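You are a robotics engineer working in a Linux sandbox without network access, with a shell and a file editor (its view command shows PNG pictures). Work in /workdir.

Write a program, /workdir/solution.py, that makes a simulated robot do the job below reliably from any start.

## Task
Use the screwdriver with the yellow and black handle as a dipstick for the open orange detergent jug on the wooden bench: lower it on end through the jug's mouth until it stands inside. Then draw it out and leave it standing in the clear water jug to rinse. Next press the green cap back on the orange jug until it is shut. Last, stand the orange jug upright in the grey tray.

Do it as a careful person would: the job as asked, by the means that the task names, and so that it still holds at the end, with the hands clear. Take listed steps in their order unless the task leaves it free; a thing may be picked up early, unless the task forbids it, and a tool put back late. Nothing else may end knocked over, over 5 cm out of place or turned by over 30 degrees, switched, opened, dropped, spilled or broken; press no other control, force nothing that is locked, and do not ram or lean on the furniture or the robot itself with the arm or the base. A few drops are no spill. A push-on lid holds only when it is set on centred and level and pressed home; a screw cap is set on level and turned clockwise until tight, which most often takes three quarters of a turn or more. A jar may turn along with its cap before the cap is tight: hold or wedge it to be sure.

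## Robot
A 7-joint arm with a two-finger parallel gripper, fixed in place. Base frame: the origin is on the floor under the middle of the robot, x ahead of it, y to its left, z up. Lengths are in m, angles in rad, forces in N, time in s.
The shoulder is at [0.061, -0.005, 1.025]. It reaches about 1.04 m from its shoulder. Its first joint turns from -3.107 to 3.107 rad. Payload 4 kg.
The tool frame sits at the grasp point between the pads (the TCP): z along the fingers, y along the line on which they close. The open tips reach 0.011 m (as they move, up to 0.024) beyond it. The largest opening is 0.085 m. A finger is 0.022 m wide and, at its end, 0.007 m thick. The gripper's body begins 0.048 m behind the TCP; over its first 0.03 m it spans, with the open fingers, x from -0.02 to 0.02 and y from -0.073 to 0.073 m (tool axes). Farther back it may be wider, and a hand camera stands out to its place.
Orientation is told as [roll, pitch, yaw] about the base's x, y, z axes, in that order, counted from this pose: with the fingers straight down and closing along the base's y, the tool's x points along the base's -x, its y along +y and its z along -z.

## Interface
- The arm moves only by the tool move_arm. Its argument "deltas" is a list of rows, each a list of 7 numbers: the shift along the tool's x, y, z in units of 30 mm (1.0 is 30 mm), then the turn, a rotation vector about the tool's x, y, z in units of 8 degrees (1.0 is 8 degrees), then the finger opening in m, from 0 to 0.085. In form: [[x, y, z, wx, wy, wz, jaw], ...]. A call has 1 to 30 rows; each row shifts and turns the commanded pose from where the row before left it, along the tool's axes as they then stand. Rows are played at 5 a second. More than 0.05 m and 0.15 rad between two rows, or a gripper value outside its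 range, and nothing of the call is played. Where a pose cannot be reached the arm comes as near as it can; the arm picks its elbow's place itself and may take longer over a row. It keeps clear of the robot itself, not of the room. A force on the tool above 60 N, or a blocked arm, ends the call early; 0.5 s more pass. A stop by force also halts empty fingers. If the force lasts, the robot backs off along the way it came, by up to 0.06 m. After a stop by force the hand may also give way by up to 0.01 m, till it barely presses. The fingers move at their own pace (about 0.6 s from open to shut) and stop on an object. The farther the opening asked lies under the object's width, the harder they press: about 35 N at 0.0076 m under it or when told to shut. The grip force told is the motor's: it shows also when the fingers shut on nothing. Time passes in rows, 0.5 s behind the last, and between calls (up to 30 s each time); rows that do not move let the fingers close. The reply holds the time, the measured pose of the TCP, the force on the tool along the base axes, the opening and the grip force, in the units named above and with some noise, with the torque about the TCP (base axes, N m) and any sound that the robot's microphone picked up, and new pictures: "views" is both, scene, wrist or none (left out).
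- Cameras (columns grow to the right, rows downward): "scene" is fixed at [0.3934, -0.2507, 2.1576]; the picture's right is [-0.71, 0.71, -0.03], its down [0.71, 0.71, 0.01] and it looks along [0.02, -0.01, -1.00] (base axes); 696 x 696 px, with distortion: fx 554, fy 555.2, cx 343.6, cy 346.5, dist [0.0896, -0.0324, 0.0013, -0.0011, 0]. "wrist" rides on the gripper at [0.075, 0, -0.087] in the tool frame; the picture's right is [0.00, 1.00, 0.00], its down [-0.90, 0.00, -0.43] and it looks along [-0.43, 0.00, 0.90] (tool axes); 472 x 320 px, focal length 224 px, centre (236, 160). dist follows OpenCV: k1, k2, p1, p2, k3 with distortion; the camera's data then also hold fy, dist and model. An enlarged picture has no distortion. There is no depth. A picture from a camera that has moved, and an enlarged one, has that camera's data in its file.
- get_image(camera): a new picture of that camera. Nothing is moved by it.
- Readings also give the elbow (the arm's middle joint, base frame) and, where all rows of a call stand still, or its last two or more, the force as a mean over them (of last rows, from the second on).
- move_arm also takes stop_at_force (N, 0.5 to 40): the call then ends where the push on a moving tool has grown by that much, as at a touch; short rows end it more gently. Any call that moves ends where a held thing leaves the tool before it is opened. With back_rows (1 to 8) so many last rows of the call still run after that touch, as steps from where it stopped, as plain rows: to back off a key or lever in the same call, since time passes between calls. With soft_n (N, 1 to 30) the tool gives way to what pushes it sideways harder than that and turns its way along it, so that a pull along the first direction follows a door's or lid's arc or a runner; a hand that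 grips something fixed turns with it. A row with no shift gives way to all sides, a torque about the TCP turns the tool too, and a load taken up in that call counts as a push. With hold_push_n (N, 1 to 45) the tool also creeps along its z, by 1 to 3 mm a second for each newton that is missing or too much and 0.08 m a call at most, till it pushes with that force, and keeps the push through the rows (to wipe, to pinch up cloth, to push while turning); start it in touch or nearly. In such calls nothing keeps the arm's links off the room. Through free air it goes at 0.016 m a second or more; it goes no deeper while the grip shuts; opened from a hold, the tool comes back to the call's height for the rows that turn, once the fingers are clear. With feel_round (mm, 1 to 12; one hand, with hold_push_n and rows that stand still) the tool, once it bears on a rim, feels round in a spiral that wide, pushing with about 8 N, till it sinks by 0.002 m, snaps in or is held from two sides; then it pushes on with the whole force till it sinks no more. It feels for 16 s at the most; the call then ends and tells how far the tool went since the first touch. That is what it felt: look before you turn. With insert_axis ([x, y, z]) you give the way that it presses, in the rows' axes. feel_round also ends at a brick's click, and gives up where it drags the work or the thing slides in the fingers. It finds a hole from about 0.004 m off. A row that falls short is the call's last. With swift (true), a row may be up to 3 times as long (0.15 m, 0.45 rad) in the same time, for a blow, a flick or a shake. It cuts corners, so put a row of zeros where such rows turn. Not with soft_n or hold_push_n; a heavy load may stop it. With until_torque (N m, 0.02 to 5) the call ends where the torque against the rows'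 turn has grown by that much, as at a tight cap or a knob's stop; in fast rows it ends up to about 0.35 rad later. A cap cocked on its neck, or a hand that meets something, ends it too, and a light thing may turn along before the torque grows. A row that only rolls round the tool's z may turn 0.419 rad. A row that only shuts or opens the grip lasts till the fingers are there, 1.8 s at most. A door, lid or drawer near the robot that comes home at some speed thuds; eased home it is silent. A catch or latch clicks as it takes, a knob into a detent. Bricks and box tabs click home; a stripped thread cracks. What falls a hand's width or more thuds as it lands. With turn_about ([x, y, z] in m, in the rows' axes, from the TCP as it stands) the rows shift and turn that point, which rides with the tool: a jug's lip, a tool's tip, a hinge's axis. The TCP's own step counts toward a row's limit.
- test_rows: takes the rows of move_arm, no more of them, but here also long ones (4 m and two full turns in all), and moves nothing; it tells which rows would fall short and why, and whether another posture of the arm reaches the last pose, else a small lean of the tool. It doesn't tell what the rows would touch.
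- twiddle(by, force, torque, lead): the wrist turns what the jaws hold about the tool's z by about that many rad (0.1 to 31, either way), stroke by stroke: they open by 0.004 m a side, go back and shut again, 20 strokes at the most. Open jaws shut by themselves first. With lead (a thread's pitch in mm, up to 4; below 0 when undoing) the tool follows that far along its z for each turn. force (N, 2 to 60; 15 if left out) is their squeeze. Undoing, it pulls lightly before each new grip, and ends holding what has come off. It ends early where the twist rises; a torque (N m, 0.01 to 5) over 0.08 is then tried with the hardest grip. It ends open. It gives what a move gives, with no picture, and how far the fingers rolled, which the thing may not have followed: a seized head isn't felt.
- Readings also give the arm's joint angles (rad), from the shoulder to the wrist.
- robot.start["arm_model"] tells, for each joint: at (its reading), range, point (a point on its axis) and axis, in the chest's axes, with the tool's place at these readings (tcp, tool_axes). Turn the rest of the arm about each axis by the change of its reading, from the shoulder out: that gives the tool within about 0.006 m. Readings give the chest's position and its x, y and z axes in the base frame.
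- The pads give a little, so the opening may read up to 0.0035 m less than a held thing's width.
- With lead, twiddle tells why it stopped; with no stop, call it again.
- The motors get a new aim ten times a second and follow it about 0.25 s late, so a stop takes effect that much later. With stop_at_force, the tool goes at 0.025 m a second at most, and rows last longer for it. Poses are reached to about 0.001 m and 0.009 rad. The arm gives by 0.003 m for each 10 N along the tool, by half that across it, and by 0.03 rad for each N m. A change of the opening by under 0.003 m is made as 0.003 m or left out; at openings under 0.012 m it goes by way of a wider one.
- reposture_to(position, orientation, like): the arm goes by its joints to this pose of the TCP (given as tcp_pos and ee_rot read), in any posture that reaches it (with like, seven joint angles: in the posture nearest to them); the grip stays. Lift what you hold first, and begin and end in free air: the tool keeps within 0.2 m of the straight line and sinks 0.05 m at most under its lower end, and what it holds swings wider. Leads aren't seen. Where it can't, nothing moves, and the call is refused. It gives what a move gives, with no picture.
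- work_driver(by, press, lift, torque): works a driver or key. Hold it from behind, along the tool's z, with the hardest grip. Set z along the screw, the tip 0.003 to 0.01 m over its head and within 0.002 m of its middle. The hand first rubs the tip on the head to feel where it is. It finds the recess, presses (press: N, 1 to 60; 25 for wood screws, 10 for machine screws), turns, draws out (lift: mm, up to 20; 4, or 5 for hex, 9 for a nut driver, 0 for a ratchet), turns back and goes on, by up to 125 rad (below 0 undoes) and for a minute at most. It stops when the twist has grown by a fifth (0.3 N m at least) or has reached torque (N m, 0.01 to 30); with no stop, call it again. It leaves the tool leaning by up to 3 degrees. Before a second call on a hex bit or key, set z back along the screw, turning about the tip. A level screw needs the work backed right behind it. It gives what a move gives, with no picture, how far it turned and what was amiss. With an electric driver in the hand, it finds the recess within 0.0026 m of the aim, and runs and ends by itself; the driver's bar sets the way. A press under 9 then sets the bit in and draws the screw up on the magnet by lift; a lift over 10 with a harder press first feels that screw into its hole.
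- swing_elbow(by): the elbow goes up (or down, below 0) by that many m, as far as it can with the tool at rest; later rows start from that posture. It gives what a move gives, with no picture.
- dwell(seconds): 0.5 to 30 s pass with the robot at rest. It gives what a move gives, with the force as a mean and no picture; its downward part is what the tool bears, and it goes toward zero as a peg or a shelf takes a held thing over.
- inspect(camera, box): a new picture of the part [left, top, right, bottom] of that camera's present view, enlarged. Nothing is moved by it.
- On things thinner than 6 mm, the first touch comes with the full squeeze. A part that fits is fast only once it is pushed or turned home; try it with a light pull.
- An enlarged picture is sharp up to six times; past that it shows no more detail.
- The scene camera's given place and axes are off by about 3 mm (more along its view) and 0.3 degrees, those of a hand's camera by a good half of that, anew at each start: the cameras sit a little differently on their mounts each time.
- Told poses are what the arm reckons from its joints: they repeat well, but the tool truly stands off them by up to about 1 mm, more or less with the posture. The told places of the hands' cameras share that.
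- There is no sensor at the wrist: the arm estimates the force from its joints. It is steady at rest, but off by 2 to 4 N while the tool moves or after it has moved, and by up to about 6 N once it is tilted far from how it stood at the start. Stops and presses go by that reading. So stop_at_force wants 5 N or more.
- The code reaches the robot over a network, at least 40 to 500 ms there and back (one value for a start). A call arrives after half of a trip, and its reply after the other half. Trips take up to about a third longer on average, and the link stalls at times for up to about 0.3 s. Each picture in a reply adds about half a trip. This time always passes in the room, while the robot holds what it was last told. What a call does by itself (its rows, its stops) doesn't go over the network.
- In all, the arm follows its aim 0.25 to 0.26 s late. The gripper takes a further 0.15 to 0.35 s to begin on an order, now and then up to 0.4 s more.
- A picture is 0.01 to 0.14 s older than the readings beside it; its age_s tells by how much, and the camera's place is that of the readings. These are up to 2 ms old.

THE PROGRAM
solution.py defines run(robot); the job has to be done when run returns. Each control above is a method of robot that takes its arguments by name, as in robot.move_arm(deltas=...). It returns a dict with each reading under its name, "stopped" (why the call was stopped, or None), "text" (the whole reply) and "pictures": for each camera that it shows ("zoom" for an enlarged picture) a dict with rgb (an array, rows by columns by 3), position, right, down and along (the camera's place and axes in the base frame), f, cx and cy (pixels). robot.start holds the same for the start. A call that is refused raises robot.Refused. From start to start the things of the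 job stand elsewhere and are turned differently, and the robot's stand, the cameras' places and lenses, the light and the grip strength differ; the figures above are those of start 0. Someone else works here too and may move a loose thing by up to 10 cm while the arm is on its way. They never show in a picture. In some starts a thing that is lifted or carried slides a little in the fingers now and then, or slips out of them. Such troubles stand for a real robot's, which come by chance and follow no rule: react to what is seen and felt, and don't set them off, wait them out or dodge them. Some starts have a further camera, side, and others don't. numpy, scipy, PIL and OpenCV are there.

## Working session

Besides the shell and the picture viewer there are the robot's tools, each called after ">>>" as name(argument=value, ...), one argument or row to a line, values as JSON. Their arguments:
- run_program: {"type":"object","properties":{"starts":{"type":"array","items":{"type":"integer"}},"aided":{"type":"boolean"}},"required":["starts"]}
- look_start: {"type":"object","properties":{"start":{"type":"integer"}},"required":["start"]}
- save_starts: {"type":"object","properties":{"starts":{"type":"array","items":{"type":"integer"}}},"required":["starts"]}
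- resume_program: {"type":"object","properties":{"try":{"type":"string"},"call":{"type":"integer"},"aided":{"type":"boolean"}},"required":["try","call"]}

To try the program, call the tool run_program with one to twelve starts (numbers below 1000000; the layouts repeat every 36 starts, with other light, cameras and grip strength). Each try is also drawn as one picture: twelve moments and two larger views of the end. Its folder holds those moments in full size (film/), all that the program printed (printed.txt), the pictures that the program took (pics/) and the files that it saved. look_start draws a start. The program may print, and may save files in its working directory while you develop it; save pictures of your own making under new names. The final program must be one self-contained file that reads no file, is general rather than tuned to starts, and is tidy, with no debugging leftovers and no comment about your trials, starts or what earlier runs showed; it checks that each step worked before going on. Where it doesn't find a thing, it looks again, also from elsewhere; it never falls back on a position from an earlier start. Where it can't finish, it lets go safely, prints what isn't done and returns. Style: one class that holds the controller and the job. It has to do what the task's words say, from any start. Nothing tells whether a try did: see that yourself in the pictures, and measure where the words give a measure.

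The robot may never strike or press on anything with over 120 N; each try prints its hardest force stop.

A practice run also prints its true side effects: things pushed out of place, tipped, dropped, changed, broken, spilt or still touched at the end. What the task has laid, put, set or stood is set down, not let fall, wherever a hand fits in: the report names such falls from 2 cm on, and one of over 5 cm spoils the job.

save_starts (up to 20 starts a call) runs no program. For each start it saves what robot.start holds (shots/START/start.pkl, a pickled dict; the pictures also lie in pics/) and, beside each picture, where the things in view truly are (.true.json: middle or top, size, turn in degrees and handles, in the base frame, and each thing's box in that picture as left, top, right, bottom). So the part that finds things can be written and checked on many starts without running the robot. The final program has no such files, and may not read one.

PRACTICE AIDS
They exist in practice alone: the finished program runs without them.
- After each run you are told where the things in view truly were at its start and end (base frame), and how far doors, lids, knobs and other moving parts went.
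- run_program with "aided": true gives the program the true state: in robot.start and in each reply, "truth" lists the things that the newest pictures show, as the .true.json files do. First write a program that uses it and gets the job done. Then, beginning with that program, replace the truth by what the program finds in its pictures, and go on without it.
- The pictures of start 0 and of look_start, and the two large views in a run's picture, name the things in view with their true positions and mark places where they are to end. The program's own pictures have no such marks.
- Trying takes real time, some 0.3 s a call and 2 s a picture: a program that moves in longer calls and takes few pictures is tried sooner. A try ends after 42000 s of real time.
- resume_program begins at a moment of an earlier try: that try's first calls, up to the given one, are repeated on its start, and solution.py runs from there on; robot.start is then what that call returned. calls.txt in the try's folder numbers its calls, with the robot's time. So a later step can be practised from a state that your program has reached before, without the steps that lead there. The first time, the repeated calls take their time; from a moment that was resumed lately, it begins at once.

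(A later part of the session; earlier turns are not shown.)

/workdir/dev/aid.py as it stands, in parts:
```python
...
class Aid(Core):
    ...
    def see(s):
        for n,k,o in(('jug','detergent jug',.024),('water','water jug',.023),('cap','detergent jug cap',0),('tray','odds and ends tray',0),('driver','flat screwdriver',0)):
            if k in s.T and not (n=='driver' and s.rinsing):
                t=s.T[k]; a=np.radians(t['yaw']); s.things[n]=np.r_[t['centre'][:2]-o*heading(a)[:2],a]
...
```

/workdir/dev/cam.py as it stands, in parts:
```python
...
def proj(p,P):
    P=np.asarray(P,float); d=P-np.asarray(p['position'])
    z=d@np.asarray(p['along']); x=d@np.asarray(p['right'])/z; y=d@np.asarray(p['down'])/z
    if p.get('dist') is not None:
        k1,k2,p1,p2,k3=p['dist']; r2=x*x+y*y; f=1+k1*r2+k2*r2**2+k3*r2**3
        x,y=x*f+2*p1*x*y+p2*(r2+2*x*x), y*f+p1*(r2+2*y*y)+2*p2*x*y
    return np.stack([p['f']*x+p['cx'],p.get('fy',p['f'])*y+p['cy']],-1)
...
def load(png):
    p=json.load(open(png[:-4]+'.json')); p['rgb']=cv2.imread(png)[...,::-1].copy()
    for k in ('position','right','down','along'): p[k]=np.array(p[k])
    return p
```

```bash
cd /workdir; for i in 7 8 9 10 11 12 13 14; do echo "== $i"; f=runs/009_start$i/log.txt; grep -A9 -B2 'touch' $f | grep -v '^mv' | cut -c1-520 | sed 's/detergent //;s/  */ /g'; grep moved $f | grep -v '0. 0. 0.'; grep '^   H' $f | head -9 | awk '{printf "%s%s%s%s%s %s %s|",$2,$3,$4,$5,$6,$7,$8}'; echo; done; tail -5 runs/009_start12/log.txt | cut -c1-200
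```

```text
== 7
 T jug cap [0.434, -0.51, 1.052] 151.0 1 [1.032, 1.071] 
 T jug [0.426, -0.487, 0.963] 109.0 0 [0.88, 1.045] 
 touch (0.003, 0) 0.0014
 FEEL ['time_s: 167.2', 'ft_force: [-1.6, 0.3, 3.5]', 'mean force: [-1.72, -0.45, 10.67]', 'grip_width: 0.0716', 'grasp_force: 17.8', 'the tool went since the first touch: [-0.0028, 0.004, -0.0156]', 'stopped in row 5: it sank and bears again, or is held from two sides; the commanded pose is now the measured one'] [ -3.4 3.8 -14.2]
 H [ 7. 2. -10.] 0 167.2
 T jug [0.424, -0.485, 0.962] 109.0 0 [0.88, 1.045] 
 T jug cap [0.431, -0.506, 1.052] 154.0 0 [1.033, 1.072] 
 T jug cap [0.432, -0.506, 1.051] 156.0 0 [1.032, 1.07] 
 T jug [0.424, -0.485, 0.962] 109.0 0 [0.88, 1.045] 
[-72.-1.47.]24.3-0.2 0.0336 57.5|[-70.1.46.]24.7-0.7 0.0336 63.1|[-69.1.48.]24.90.2 0.0336 68.3|[-70.1.47.]24.3-0.0 0.0336 80.6|[-69.1.48.]25.20.1 0.0332 86.9|[-69.2.47.]25.00.3 0.0332 92.3|[-71.2.48.]25.6-0.3 0.0332 96.5|[-71.2.47.]24.50.8 0.0332 103.1|[-71.2.46.]24.60.5 0.0332 115.8|
== 8
 T jug cap [0.457, -0.38, 1.064] 166.0 0 [1.045, 1.083] 
 T jug [0.442, -0.363, 0.962] 124.0 0 [0.88, 1.045] 
 touch (0, 0.003) 0.0161
 FEEL ['time_s: 180.6', 'ft_force: [-0.5, 2.1, 1.2]', 'mean force: [-0.02, 2.63, 8.02]', 'grip_width: 0.0716', 'grasp_force: 44.6', 'the tool went since the first touch: [-0.0051, 0.0006, -0.0138]', 'heard: snap', 'stopped in row 5: it sank and bears again, or is held from two sides; the commanded pose is now the measured one'] [-3.9 0.9 2.1]
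 H [-2. -0. 6.] 0 180.6
 T jug [0.44, -0.359, 0.963] 122.0 0 [0.88, 1.045] 
 T jug cap [0.452, -0.379, 1.05] 166.0 0 [1.031, 1.069] 
 T jug cap [0.453, -0.379, 1.05] 166.0 0 [1.031, 1.069] 
 T jug [0.44, -0.36, 0.962] 122.0 0 [0.88, 1.045] 
 elbow 0.014 0.004 191.9 [ 0.5 -0.6 -0.4] [-0.39 0.72 -0.26 0.85 0.21 1.14 -0.09] chest axes: [[1.0, 0.0, 0.0], [0.0, 1.0, 0.0], [0.0, 0.0, 1.0]]
[-71.-0.46.]23.90.2 0.0337 66.4|[-71.-1.47.]25.0-0.4 0.0337 73.6|[-70.0.47.]25.00.2 0.0337 80.3|[-70.-0.47.]25.0-0.1 0.0337 92.5|[-70.-0.47.]25.10.8 0.0337 99.2|[-70.-0.47.]24.4-0.4 0.0337 104.7|[-70.0.48.]25.10.3 0.0337 110.4|[-70.-0.48.]25.1-0.1 0.0337 116.1|[-70.-0.47.]24.20.2 0.0337 129.0|
== 9
 T jug cap [0.395, -0.298, 1.064] 112.0 0 [1.045, 1.083] 
 T jug [0.394, -0.274, 0.962] 96.0 0 [0.88, 1.045] 
 touch (-0.003, 0) 0.0155
 FEEL ['time_s: 161.9', 'ft_force: [-1.1, -0.9, 1.2]', 'mean force: [-0.24, -0.54, 8.25]', 'grip_width: 0.0719', 'grasp_force: 37.2', 'the tool went since the first touch: [0.0016, -0.0036, -0.0139]', 'heard: snap', 'stopped in row 5: it sank and bears again, or is held from two sides; the commanded pose is now the measured one'] [ 2.1 -3.8 1.5]
 H [-3. -1. 5.] 0 161.9
 T jug [0.396, -0.278, 0.963] 92.0 0 [0.88, 1.045] 
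 T jug cap [0.396, -0.302, 1.05] 113.0 0 [1.031, 1.069] 
 T jug cap [0.397, -0.302, 1.05] 112.0 0 [1.031, 1.069] 
 T jug [0.397, -0.279, 0.962] 91.0 0 [0.88, 1.045] 
[-72.0.48.]25.00.5 0.0335 41.7|[-71.1.47.]24.91.2 0.0335 50.8|[-72.-0.46.]24.00.7 0.0335 56.4|[-73.-1.47.]24.70.1 0.0335 68.6|[-72.0.48.]23.91.0 0.0335 76.1|[-72.-0.48.]23.20.7 0.0335 81.8|[-70.1.48.]24.30.6 0.0335 87.7|[-72.0.48.]23.91.3 0.0335 93.6|[-71.-0.48.]23.60.3 0.0335 106.3|
== 10
 T jug cap [0.355, -0.46, 1.063] 134.0 4 [1.041, 1.085] 
 T jug [0.374, -0.467, 0.962] -29.0 0 [0.88, 1.045] 
 touch (0, -0.004) 0.0144
 FEEL ['time_s: 147.0', 'ft_force: [1.4, -1.5, 2.1]', 'mean force: [1.49, -0.48, 11.95]', 'grip_width: 0.0713', 'grasp_force: 18.3', 'the tool went since the first touch: [0.0011, 0.0021, -0.0256]', 'heard: snap', 'stopped in row 5: it sank and bears again, or is held from two sides; the commanded pose is now the measured one'] [ 2.1 2.1 -12.9]
 H [ 3. -1. -8.] 0 147.0
 T jug [0.375, -0.468, 0.963] -30.0 0 [0.88, 1.045] 
 T jug cap [0.355, -0.456, 1.05] 130.0 0 [1.031, 1.069] 
 T jug cap [0.355, -0.456, 1.051] 129.0 0 [1.032, 1.07] 
 T jug [0.375, -0.468, 0.962] -31.0 0 [0.88, 1.045] 
 elbow 0.015 0.005 156.1 [ 0.5 0.6 -0.1] [-0.56 0.62 -0.29 1.04 0.22 1.05 -0.13] chest axes: [[1.0, 0.0, 0.0], [0.0, 1.0, 0.0], [0.0, 0.0, 1.0]]
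[-72.1.46.]24.0-0.0 0.0331 53.4|[-74.1.46.]24.41.2 0.0331 59.2|[-74.2.46.]25.01.1 0.0331 64.5|[-74.2.46.]24.11.6 0.0331 76.0|[-73.1.48.]22.40.6 0.0331 81.3|[-73.2.48.]22.20.8 0.0331 86.0|[-73.1.49.]22.71.8 0.0331 91.7|[-72.1.48.]23.40.7 0.0331 96.4|[-73.1.48.]23.20.6 0.0331 108.9|
== 11
 T jug cap [0.346, -0.496, 1.064] 111.0 0 [1.045, 1.083] 
 T jug [0.364, -0.488, 0.962] 27.0 0 [0.88, 1.045] 
 touch (0.002, 0.002) 0.0156
 FEEL ['time_s: 153.5', 'ft_force: [1.6, -0.2, 3.8]', 'mean force: [0.07, 1.18, 9.25]', 'grip_width: 0.0711', 'grasp_force: 32.9', 'the tool went since the first touch: [-0.0022, -0.0008, -0.0166]', 'heard: snap', 'stopped in row 5: it sank and bears again, or is held from two sides; the commanded pose is now the measured one'] [-1.5 -0.5 -1.2]
 H [-1. -1. 3.] 2 153.5
 T jug [0.364, -0.488, 0.963] 27.0 0 [0.88, 1.046] 
 T jug cap [0.344, -0.497, 1.05] 114.0 2 [1.03, 1.071] 
 T jug cap [0.343, -0.498, 1.05] 114.0 0 [1.031, 1.069] 
 T jug [0.364, -0.488, 0.962] 26.0 0 [0.88, 1.045] 
 elbow 0.012 0.005 163.3 [-0.6 -0.2 -4.3] [-0.67 0.44 -0.33 1.36 0.21 0.93 -0.15] chest axes: [[1.0, 0.0, 0.0], [0.0, 1.0, 0.0], [0.0, 0.0, 1.0]]
[-72.1.46.]24.1-0.3 0.0337 45.0|[-71.-1.46.]24.30.2 0.0337 50.2|[-71.-0.47.]25.20.1 0.0337 54.9|[-72.0.47.]25.20.3 0.0337 66.4|[-71.-0.48.]24.2-0.2 0.0337 72.4|[-71.-1.48.]23.8-0.5 0.0337 77.5|[-70.-1.47.]23.5-0.5 0.0337 82.3|[-70.-1.47.]24.10.3 0.0337 90.3|[-71.-1.48.]23.60.2 0.0333 102.1|
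== 12

== 13
 T jug cap [0.474, -0.403, 1.064] 120.0 1 [1.044, 1.084] 
 T jug [0.452, -0.386, 0.962] 139.0 0 [0.88, 1.045] 
 touch (0.003, 0) 0.0145
 FEEL ['time_s: 141.6', 'ft_force: [0.1, 0.4, -1.8]', 'mean force: [0.85, 0.88, 10.48]', 'grip_width: 0.0728', 'grasp_force: 24.9', 'the tool went since the first touch: [0.0001, -0.0011, -0.0194]', 'stopped in row 5: it sank and bears again, or is held from two sides; the commanded pose is now the measured one'] [ 1.2 -2.2 -4.9]
 H [ 4. 0. -4.] 18 141.6
 T jug [0.452, -0.386, 0.962] 139.0 0 [0.88, 1.045] 
 T jug cap [0.476, -0.405, 1.055] 119.0 18 [1.022, 1.088] 
 T jug cap [0.475, -0.404, 1.055] 121.0 16 [1.023, 1.087] 
 T jug [0.452, -0.386, 0.962] 139.0 0 [0.88, 1.045] 
[-71.-1.46.]24.4-0.9 0.0336 47.3|[-72.-1.46.]24.6-0.7 0.0336 52.0|[-72.-1.46.]24.9-1.2 0.0336 56.6|[-72.-0.46.]24.7-0.2 0.0336 68.1|[-71.-1.48.]24.2-0.5 0.0336 74.0|[-71.-1.48.]24.5-0.3 0.0336 78.8|[-70.-1.48.]24.1-1.0 0.0331 83.9|[-71.-1.48.]23.7-1.1 0.0331 88.8|[-70.-1.48.]24.4-1.2 0.0331 101.0|
== 14
 T jug cap [0.471, -0.279, 1.064] -150.0 0 [1.044, 1.083] 
 T jug [0.454, -0.264, 0.962] 133.0 0 [0.88, 1.045] 
 touch (0, 0.003) 0.0143
 FEEL ['time_s: 161.4', 'ft_force: [-0.7, -0.4, -0.1]', 'mean force: [0.68, -1.12, 7.43]', 'grip_width: 0.0716', 'grasp_force: 42.0', 'the tool went since the first touch: [-0.0031, -0.0014, -0.0139]', 'heard: snap', 'stopped in row 5: it sank and bears again, or is held from two sides; the commanded pose is now the measured one'] [-2.7 -1.3 0.7]
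 H [-1. -1. 5.] 0 161.4
 T jug [0.453, -0.263, 0.963] 132.0 0 [0.88, 1.045] 
 T jug cap [0.469, -0.28, 1.05] -150.0 0 [1.031, 1.069] 
 T jug cap [0.469, -0.281, 1.05] -150.0 0 [1.031, 1.069] 
 T jug [0.454, -0.264, 0.962] 133.0 0 [0.88, 1.045] 
moved [ 0.033       0.04       -0.05235988]
[-71.-0.47.]24.9-0.7 0.0336 55.2|[-71.-1.46.]24.2-1.2 0.0336 61.2|[-71.0.47.]25.0-0.1 0.0336 67.2|[-72.-1.47.]24.9-0.4 0.0336 78.6|[-71.0.48.]23.8-0.0 0.0332 84.2|[-71.-1.48.]24.3-0.7 0.0332 89.1|[-71.-1.49.]24.3-0.2 0.0332 93.5|[-71.-0.49.]24.40.1 0.0332 99.3|[-71.-1.48.]24.3-0.1 0.0332 111.3|
         ~~~~~^^
  File "/workdir/dev/aid.py", line 66, in job
    k,a,b,ld=best
    ^^^^^^^^
TypeError: cannot unpack non-iterable NoneType object
```

```bash
cd /workdir
cat > dev/data.py <<'E'
import pickle,glob,numpy as np,cv2
def runs(*ids):
    out={}
    for r in ids:
        for f in sorted(glob.glob(f'/workdir/runs/{r}_*/log.pkl'),key=lambda f:int(f.split('start')[1].split('/')[0])):
            out[f.split('/')[-2]]=pickle.load(open(f,'rb'))
    return out
def grid(ims,cols,name='s'):
    ims=list(ims)
    while len(ims)%cols: ims.append(0*ims[0])
    cv2.imwrite(f'/workdir/viz/{name}.jpg',np.vstack([np.hstack(ims[r:r+cols]) for r in range(0,len(ims),cols)])[...,::-1],[1,90])
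E
cd dev; python - <<'E'
from data import *
ims=[]
for k,L in runs('008','009').items():
    for e in L:
        if e['tag']=='jug2': a=e['pic']['rgb'][100:220,176:296]
        if e['tag']=='cap_side': b=e['pic']['rgb'][15:135,176:296]; ims+=[cv2.resize(x,(240,240),interpolation=cv2.INTER_CUBIC) for x in(a,b)]
grid(ims,8)
E
```

```text
(no output)
```

View /workdir/viz/s.jpg

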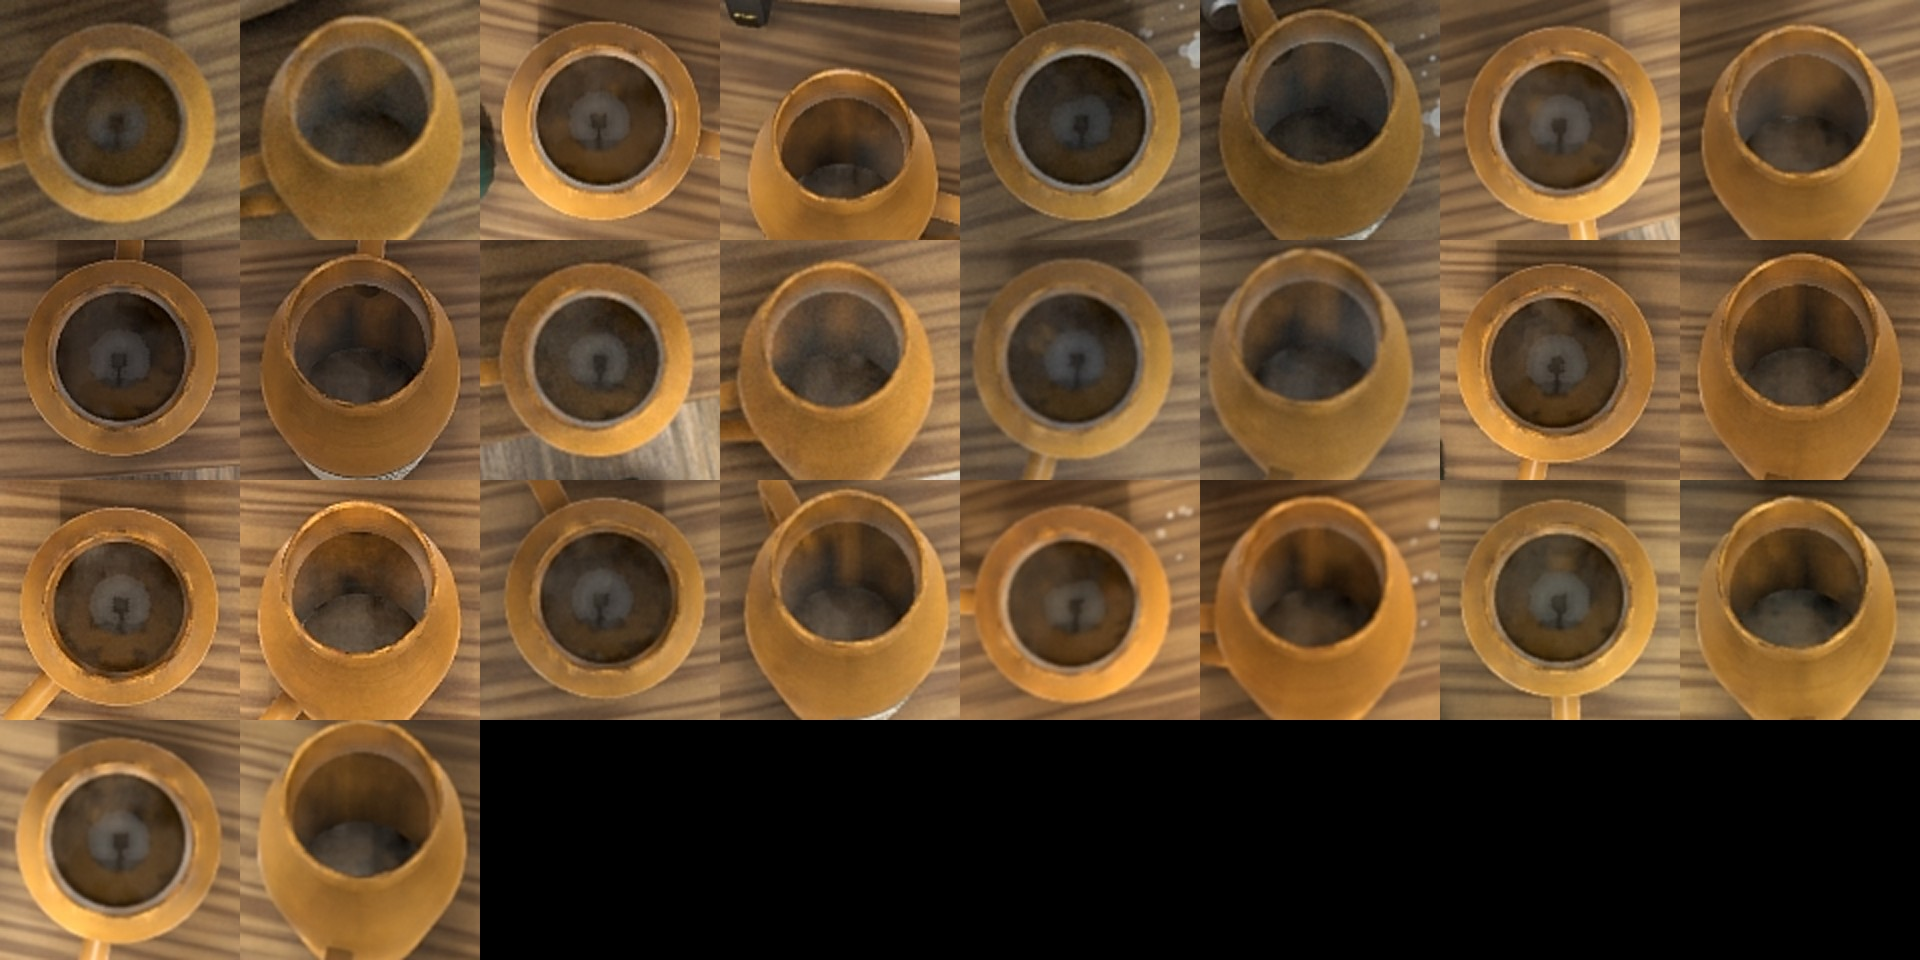

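```bash
cd /workdir/dev; python - <<'E'
from data import *
R=runs('007','008','009'); ims=[]
for lo,hi in((.08,.09),(.069,.075),(.062,.068),(.03,.036)):
    P=[e['pic']['rgb'].astype(np.float32).mean(2) for L in R.values() for e in L if lo<e['reading']['grip_width']<hi]
    m=np.percentile(np.array(P[::max(1,len(P)//80)]),80,axis=0); im=cv2.resize(np.clip(m*1.8,0,255).astype(np.uint8),None,fx=2,fy=2)[300:]; im=np.dstack([im]*3).copy()
    for x in range(0,472,20): cv2.line(im,(2*x,0),(2*x,340),(255,0,0) if x%100==0 else (0,150,255),1) if x<240 else 0
    for y in range(160,320,20): cv2.line(im,(0,2*y-300),(480,2*y-300),(255,0,0) if y%100==0 else (0,150,255),1)
    ims.append(im)
grid(ims,2)
e=R['008_start1'][3]; print({k:v for k,v in e['pic'].items() if k!='rgb'}); print(e['reading'].keys())
print([ (L[0]['pic']['f'],L[0]['pic']['cx'],L[0]['pic']['cy']) for L in R.values()])
from scipy.spatial.transform import Rotation
for L in list(R.values())[:6]:
    e=L[1]; r=e['reading']; M=Rotation.from_euler('xyz',r['ee_rot']).as_matrix()@np.diag([-1.,1,-1]); p=e['pic']
    print((M.T@(np.array(p['position'])-r['tcp_pos'])).round(4),(M.T@p['along']).round(4))
E
```

```text
{'position': array([ 0.0345, -0.7337,  1.2389]), 'right': array([-9.993e-01,  3.710e-02,  1.000e-04]), 'down': array([ 0.0371,  0.9993, -0.0019]), 'along': array([-2.0e-04, -1.9e-03, -1.0e+00]), 'f': 224.5, 'cx': 236.0, 'cy': 160.0, 'age_s': 0.029}
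dict_keys(['stopped', 'text', 'time_s', 'tcp_pos', 'ee_rot', 'ft_force', 'moment', 'grip_width', 'grasp_force', 'joint angles', 'elbow', 'chest position', 'chest axes'])
[(224.5, 236.0, 160.0), (224.5, 236.0, 160.0), (224.5, 236.0, 160.0), (224.5, 236.0, 160.0), (224.5, 236.0, 160.0), (224.5, 236.0, 160.0), (224.5, 236.0, 160.0), (224.5, 236.0, 160.0), (224.5, 236.0, 160.0), (224.5, 236.0, 160.0), (224.5, 236.0, 160.0), (224.5, 236.0, 160.0), (224.5, 236.0, 160.0), (224.5, 236.0, 160.0), (224.5, 236.0, 160.0)]
[ 0.0747  0.0006 -0.087 ] [-0.4303 -0.0013  0.9027]
[ 0.076  -0.0003 -0.0863] [-4.310e-01 -3.000e-04  9.024e-01]
[ 0.0747  0.0008 -0.0868] [-4.291e-01  5.000e-04  9.032e-01]
[ 0.074  -0.0002 -0.0875] [-0.4308  0.0023  0.9025]
[ 0.0745  0.0007 -0.0872] [-4.321e-01  7.000e-04  9.018e-01]
[ 0.0761 -0.0002 -0.0864] [-4.306e-01  9.000e-04  9.025e-01]
```

View /workdir/viz/s.jpg

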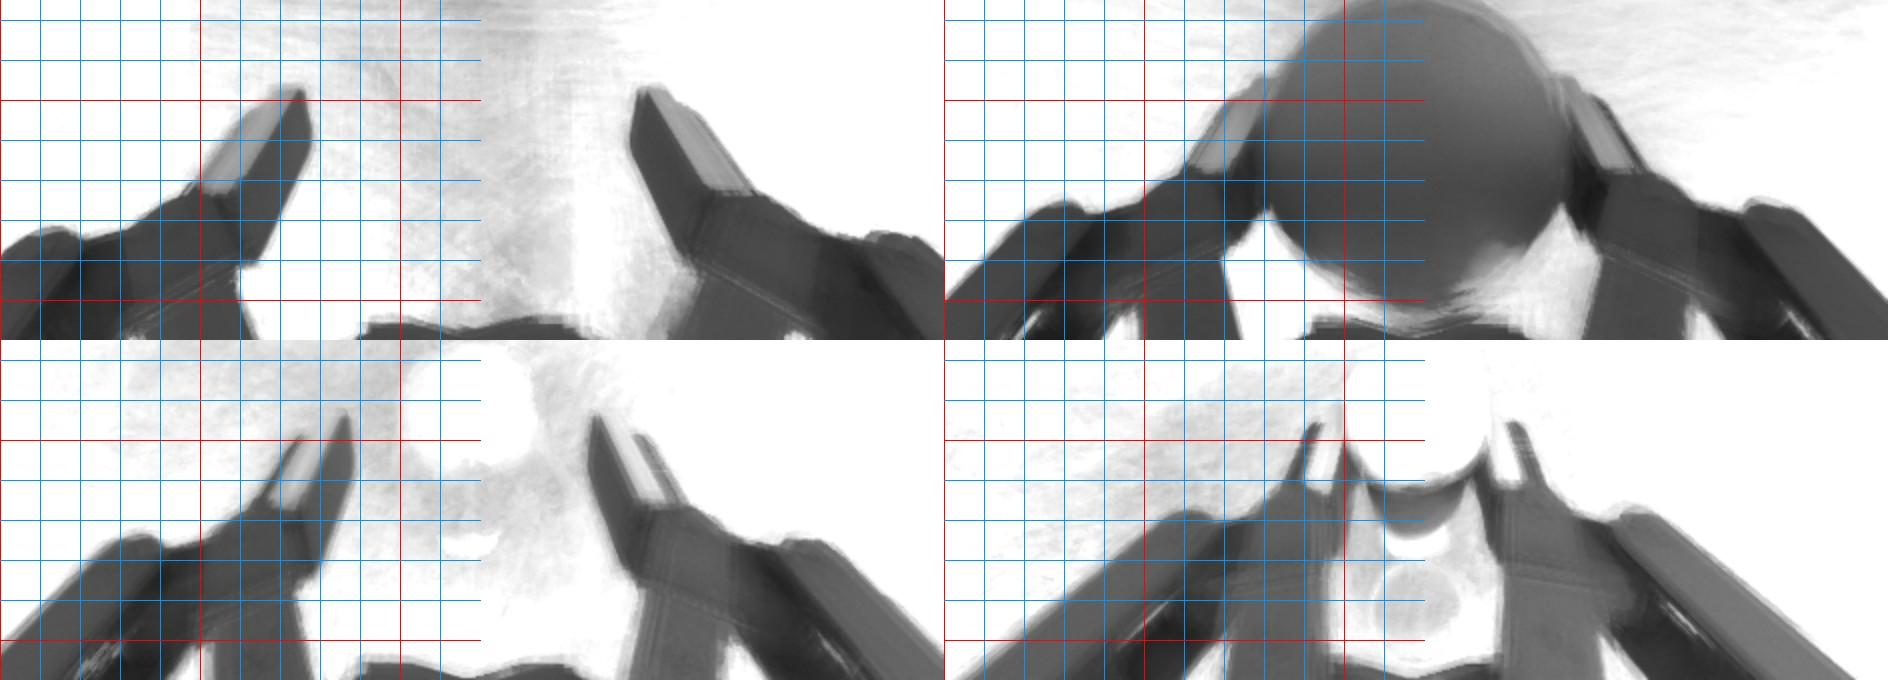

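```bash
cd /workdir/dev; cat > e2.py <<'E'
from data import *; from cam import proj
R=runs('007','008','009')
def chroma(p):
    l=np.log(cv2.GaussianBlur(p['rgb'].astype(np.float32),(0,0),.7)+4); return np.dstack([l[...,0]-l[...,1],l[...,1]-l[...,2],l.mean(2)])
def samp(p,im,P):
    q=proj(p,P).astype(np.float32); return cv2.remap(im,q[...,0],q[...,1],cv2.INTER_LINEAR)
def local(o,X,Y,Z):
    a=np.radians(o['yaw']); c=o['centre']; return np.stack([c[0]+X*np.cos(a)-Y*np.sin(a),c[1]+X*np.sin(a)+Y*np.cos(a),Z+0*X],-1)
ims=[]; np.set_printoptions(precision=2,suppress=True,linewidth=200)
acc={}
for k,L in R.items():
    w=np.median(chroma(L[1]['pic'])[60:170,100:380].reshape(-1,3),0); row=[k[4:].ljust(8),w]
    for tag,n,z,pts in(('driver','flat screwdriver',.8955,[(-.1,0),(-.06,0),(-.01,0)]),('jug','detergent jug',.995,[(-.064,0),(-.024,.04)]),('water','water jug',.955,[(-.023,0),(-.03,.02)]),('tray','odds and ends tray',.9,[(0,0),(.04,.02)]),('cap','detergent jug cap',.918,[(0,0),(.015,.01)])):
        for e in L:
            if e['tag']==tag and n in e['T']:
                X,Y=np.meshgrid(np.arange(-.12,.12,.0004),np.arange(-.07,.07,.0004))
                acc.setdefault(tag,[]).append(samp(e['pic'],e['pic']['rgb'],local(e['T'][n],X,Y,z)))
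                q=np.array(pts)[None]; v=samp(e['pic'],cv2.blur(chroma(e['pic']),(3,3)),local(e['T'][n],q[...,0],q[...,1],z))[0]-w
                row.append(v[:,:2].ravel() if tag=='driver' else v.mean(0))
    print(*row)
for t,a in acc.items():
    im=np.clip(np.median(a,0)*1.3,0,255).astype(np.uint8)
    for x in range(0,600,25): im[:12 if x%125 else 30,(x+50)%600]=255
    for y in range(0,350,25): im[y,:12]=255
    ims.append(im)
grid(ims,3)
E
python e2.py
```

```text
start0   [0.24 0.31 4.84] [-0.04  0.58 -0.18 -0.27 -0.09  0.24] [ 0.11  0.19 -0.32] [-0.13 -0.18  0.01] [-0.23 -0.32  0.35] [-0.55 -0.25 -0.26]
start1   [0.19 0.3  4.7 ] [-0.15  0.11 -0.19 -0.28 -0.12  0.29] [0.08 0.44 0.28] [-0.15 -0.19 -0.05] [-0.23 -0.32  0.32] [-0.53 -0.22 -0.62]
start2   [0.26 0.35 4.69] [-0.05  0.51 -0.18 -0.27 -0.08  0.43] [ 0.1   0.27 -0.16] [-0.14 -0.18  0.16] [-0.24 -0.34  0.33] [-0.56 -0.23 -0.57]
start3   [0.18 0.28 4.5 ] [-0.02  0.73 -0.17 -0.25 -0.08  0.41] [0.11 0.35 0.12] [-0.15 -0.2   0.02] [-0.24 -0.33  0.37] [-0.58 -0.23 -0.7 ]
start4   [0.23 0.33 4.78] [ 0.03  0.99 -0.17 -0.25 -0.1   0.4 ] [ 0.13  0.36 -0.17] [-0.14 -0.2  -0.14] [-0.24 -0.33  0.23] [-0.51 -0.22 -0.68]
start5   [0.26 0.3  4.6 ] [-0.08  0.28 -0.17 -0.25 -0.08  0.36] [ 0.13  0.39 -0.1 ] [-0.14 -0.18  0.11] [-0.23 -0.32  0.41] [-0.53 -0.22 -0.57]
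start6   [0.23 0.32 4.77] [-0.01  0.67 -0.16 -0.23 -0.11  0.28] [0.1  0.44 0.17] [-0.14 -0.19  0.03] [-0.22 -0.3   0.04] [-0.51 -0.24 -0.2 ]
start7   [0.18 0.25 4.76] [-0.11 -0.02 -0.17 -0.27 -0.08  0.38] [ 0.12  0.36 -0.04] [-0.14 -0.2  -0.12] [-0.23 -0.32  0.07] [-0.54 -0.24 -0.36]
start8   [0.26 0.37 4.71] [-0.07  0.23 -0.17 -0.24 -0.1   0.35] [ 0.11  0.32 -0.23] [-0.14 -0.18  0.07] [-0.24 -0.34  0.29] [-0.56 -0.22 -0.6 ]
start9   [0.28 0.38 4.84] [-0.16  0.1  -0.18 -0.27 -0.16  0.26] [0.08 0.21 0.  ] [-0.14 -0.19  0.01] [-0.23 -0.33  0.28] [-0.55 -0.24 -0.3 ]
start10  [0.23 0.32 4.78] [-0.01  0.74 -0.17 -0.26 -0.09  0.4 ] [0.09 0.31 0.04] [-0.14 -0.2  -0.11] [-0.23 -0.33  0.3 ] [-0.54 -0.22 -0.67]
start11  [0.29 0.43 4.74] [-0.09  0.04 -0.17 -0.26 -0.13  0.31] [0.08 0.42 0.26] [-0.14 -0.18  0.18] [-0.23 -0.34  0.39] [-0.5  -0.22 -0.57]
start12  [0.24 0.32 4.7 ] [-0.08  0.25 -0.16 -0.25 -0.07  0.4 ] [ 0.11  0.29 -0.15] [-0.14 -0.17 -0.09]
start13  [0.21 0.37 4.79] [ 0.    0.71 -0.17 -0.26 -0.19  0.07] [ 0.12  0.39 -0.05] [-0.14 -0.18  0.18] [-0.22 -0.33  0.25] [-0.52 -0.23 -0.54]
start14  [0.24 0.33 4.67] [-0.04  0.44 -0.2  -0.27 -0.11  0.18] [ 0.09  0.24 -0.01] [-0.15 -0.18  0.2 ] [-0.24 -0.33  0.46] [-0.58 -0.23 -0.45]
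```

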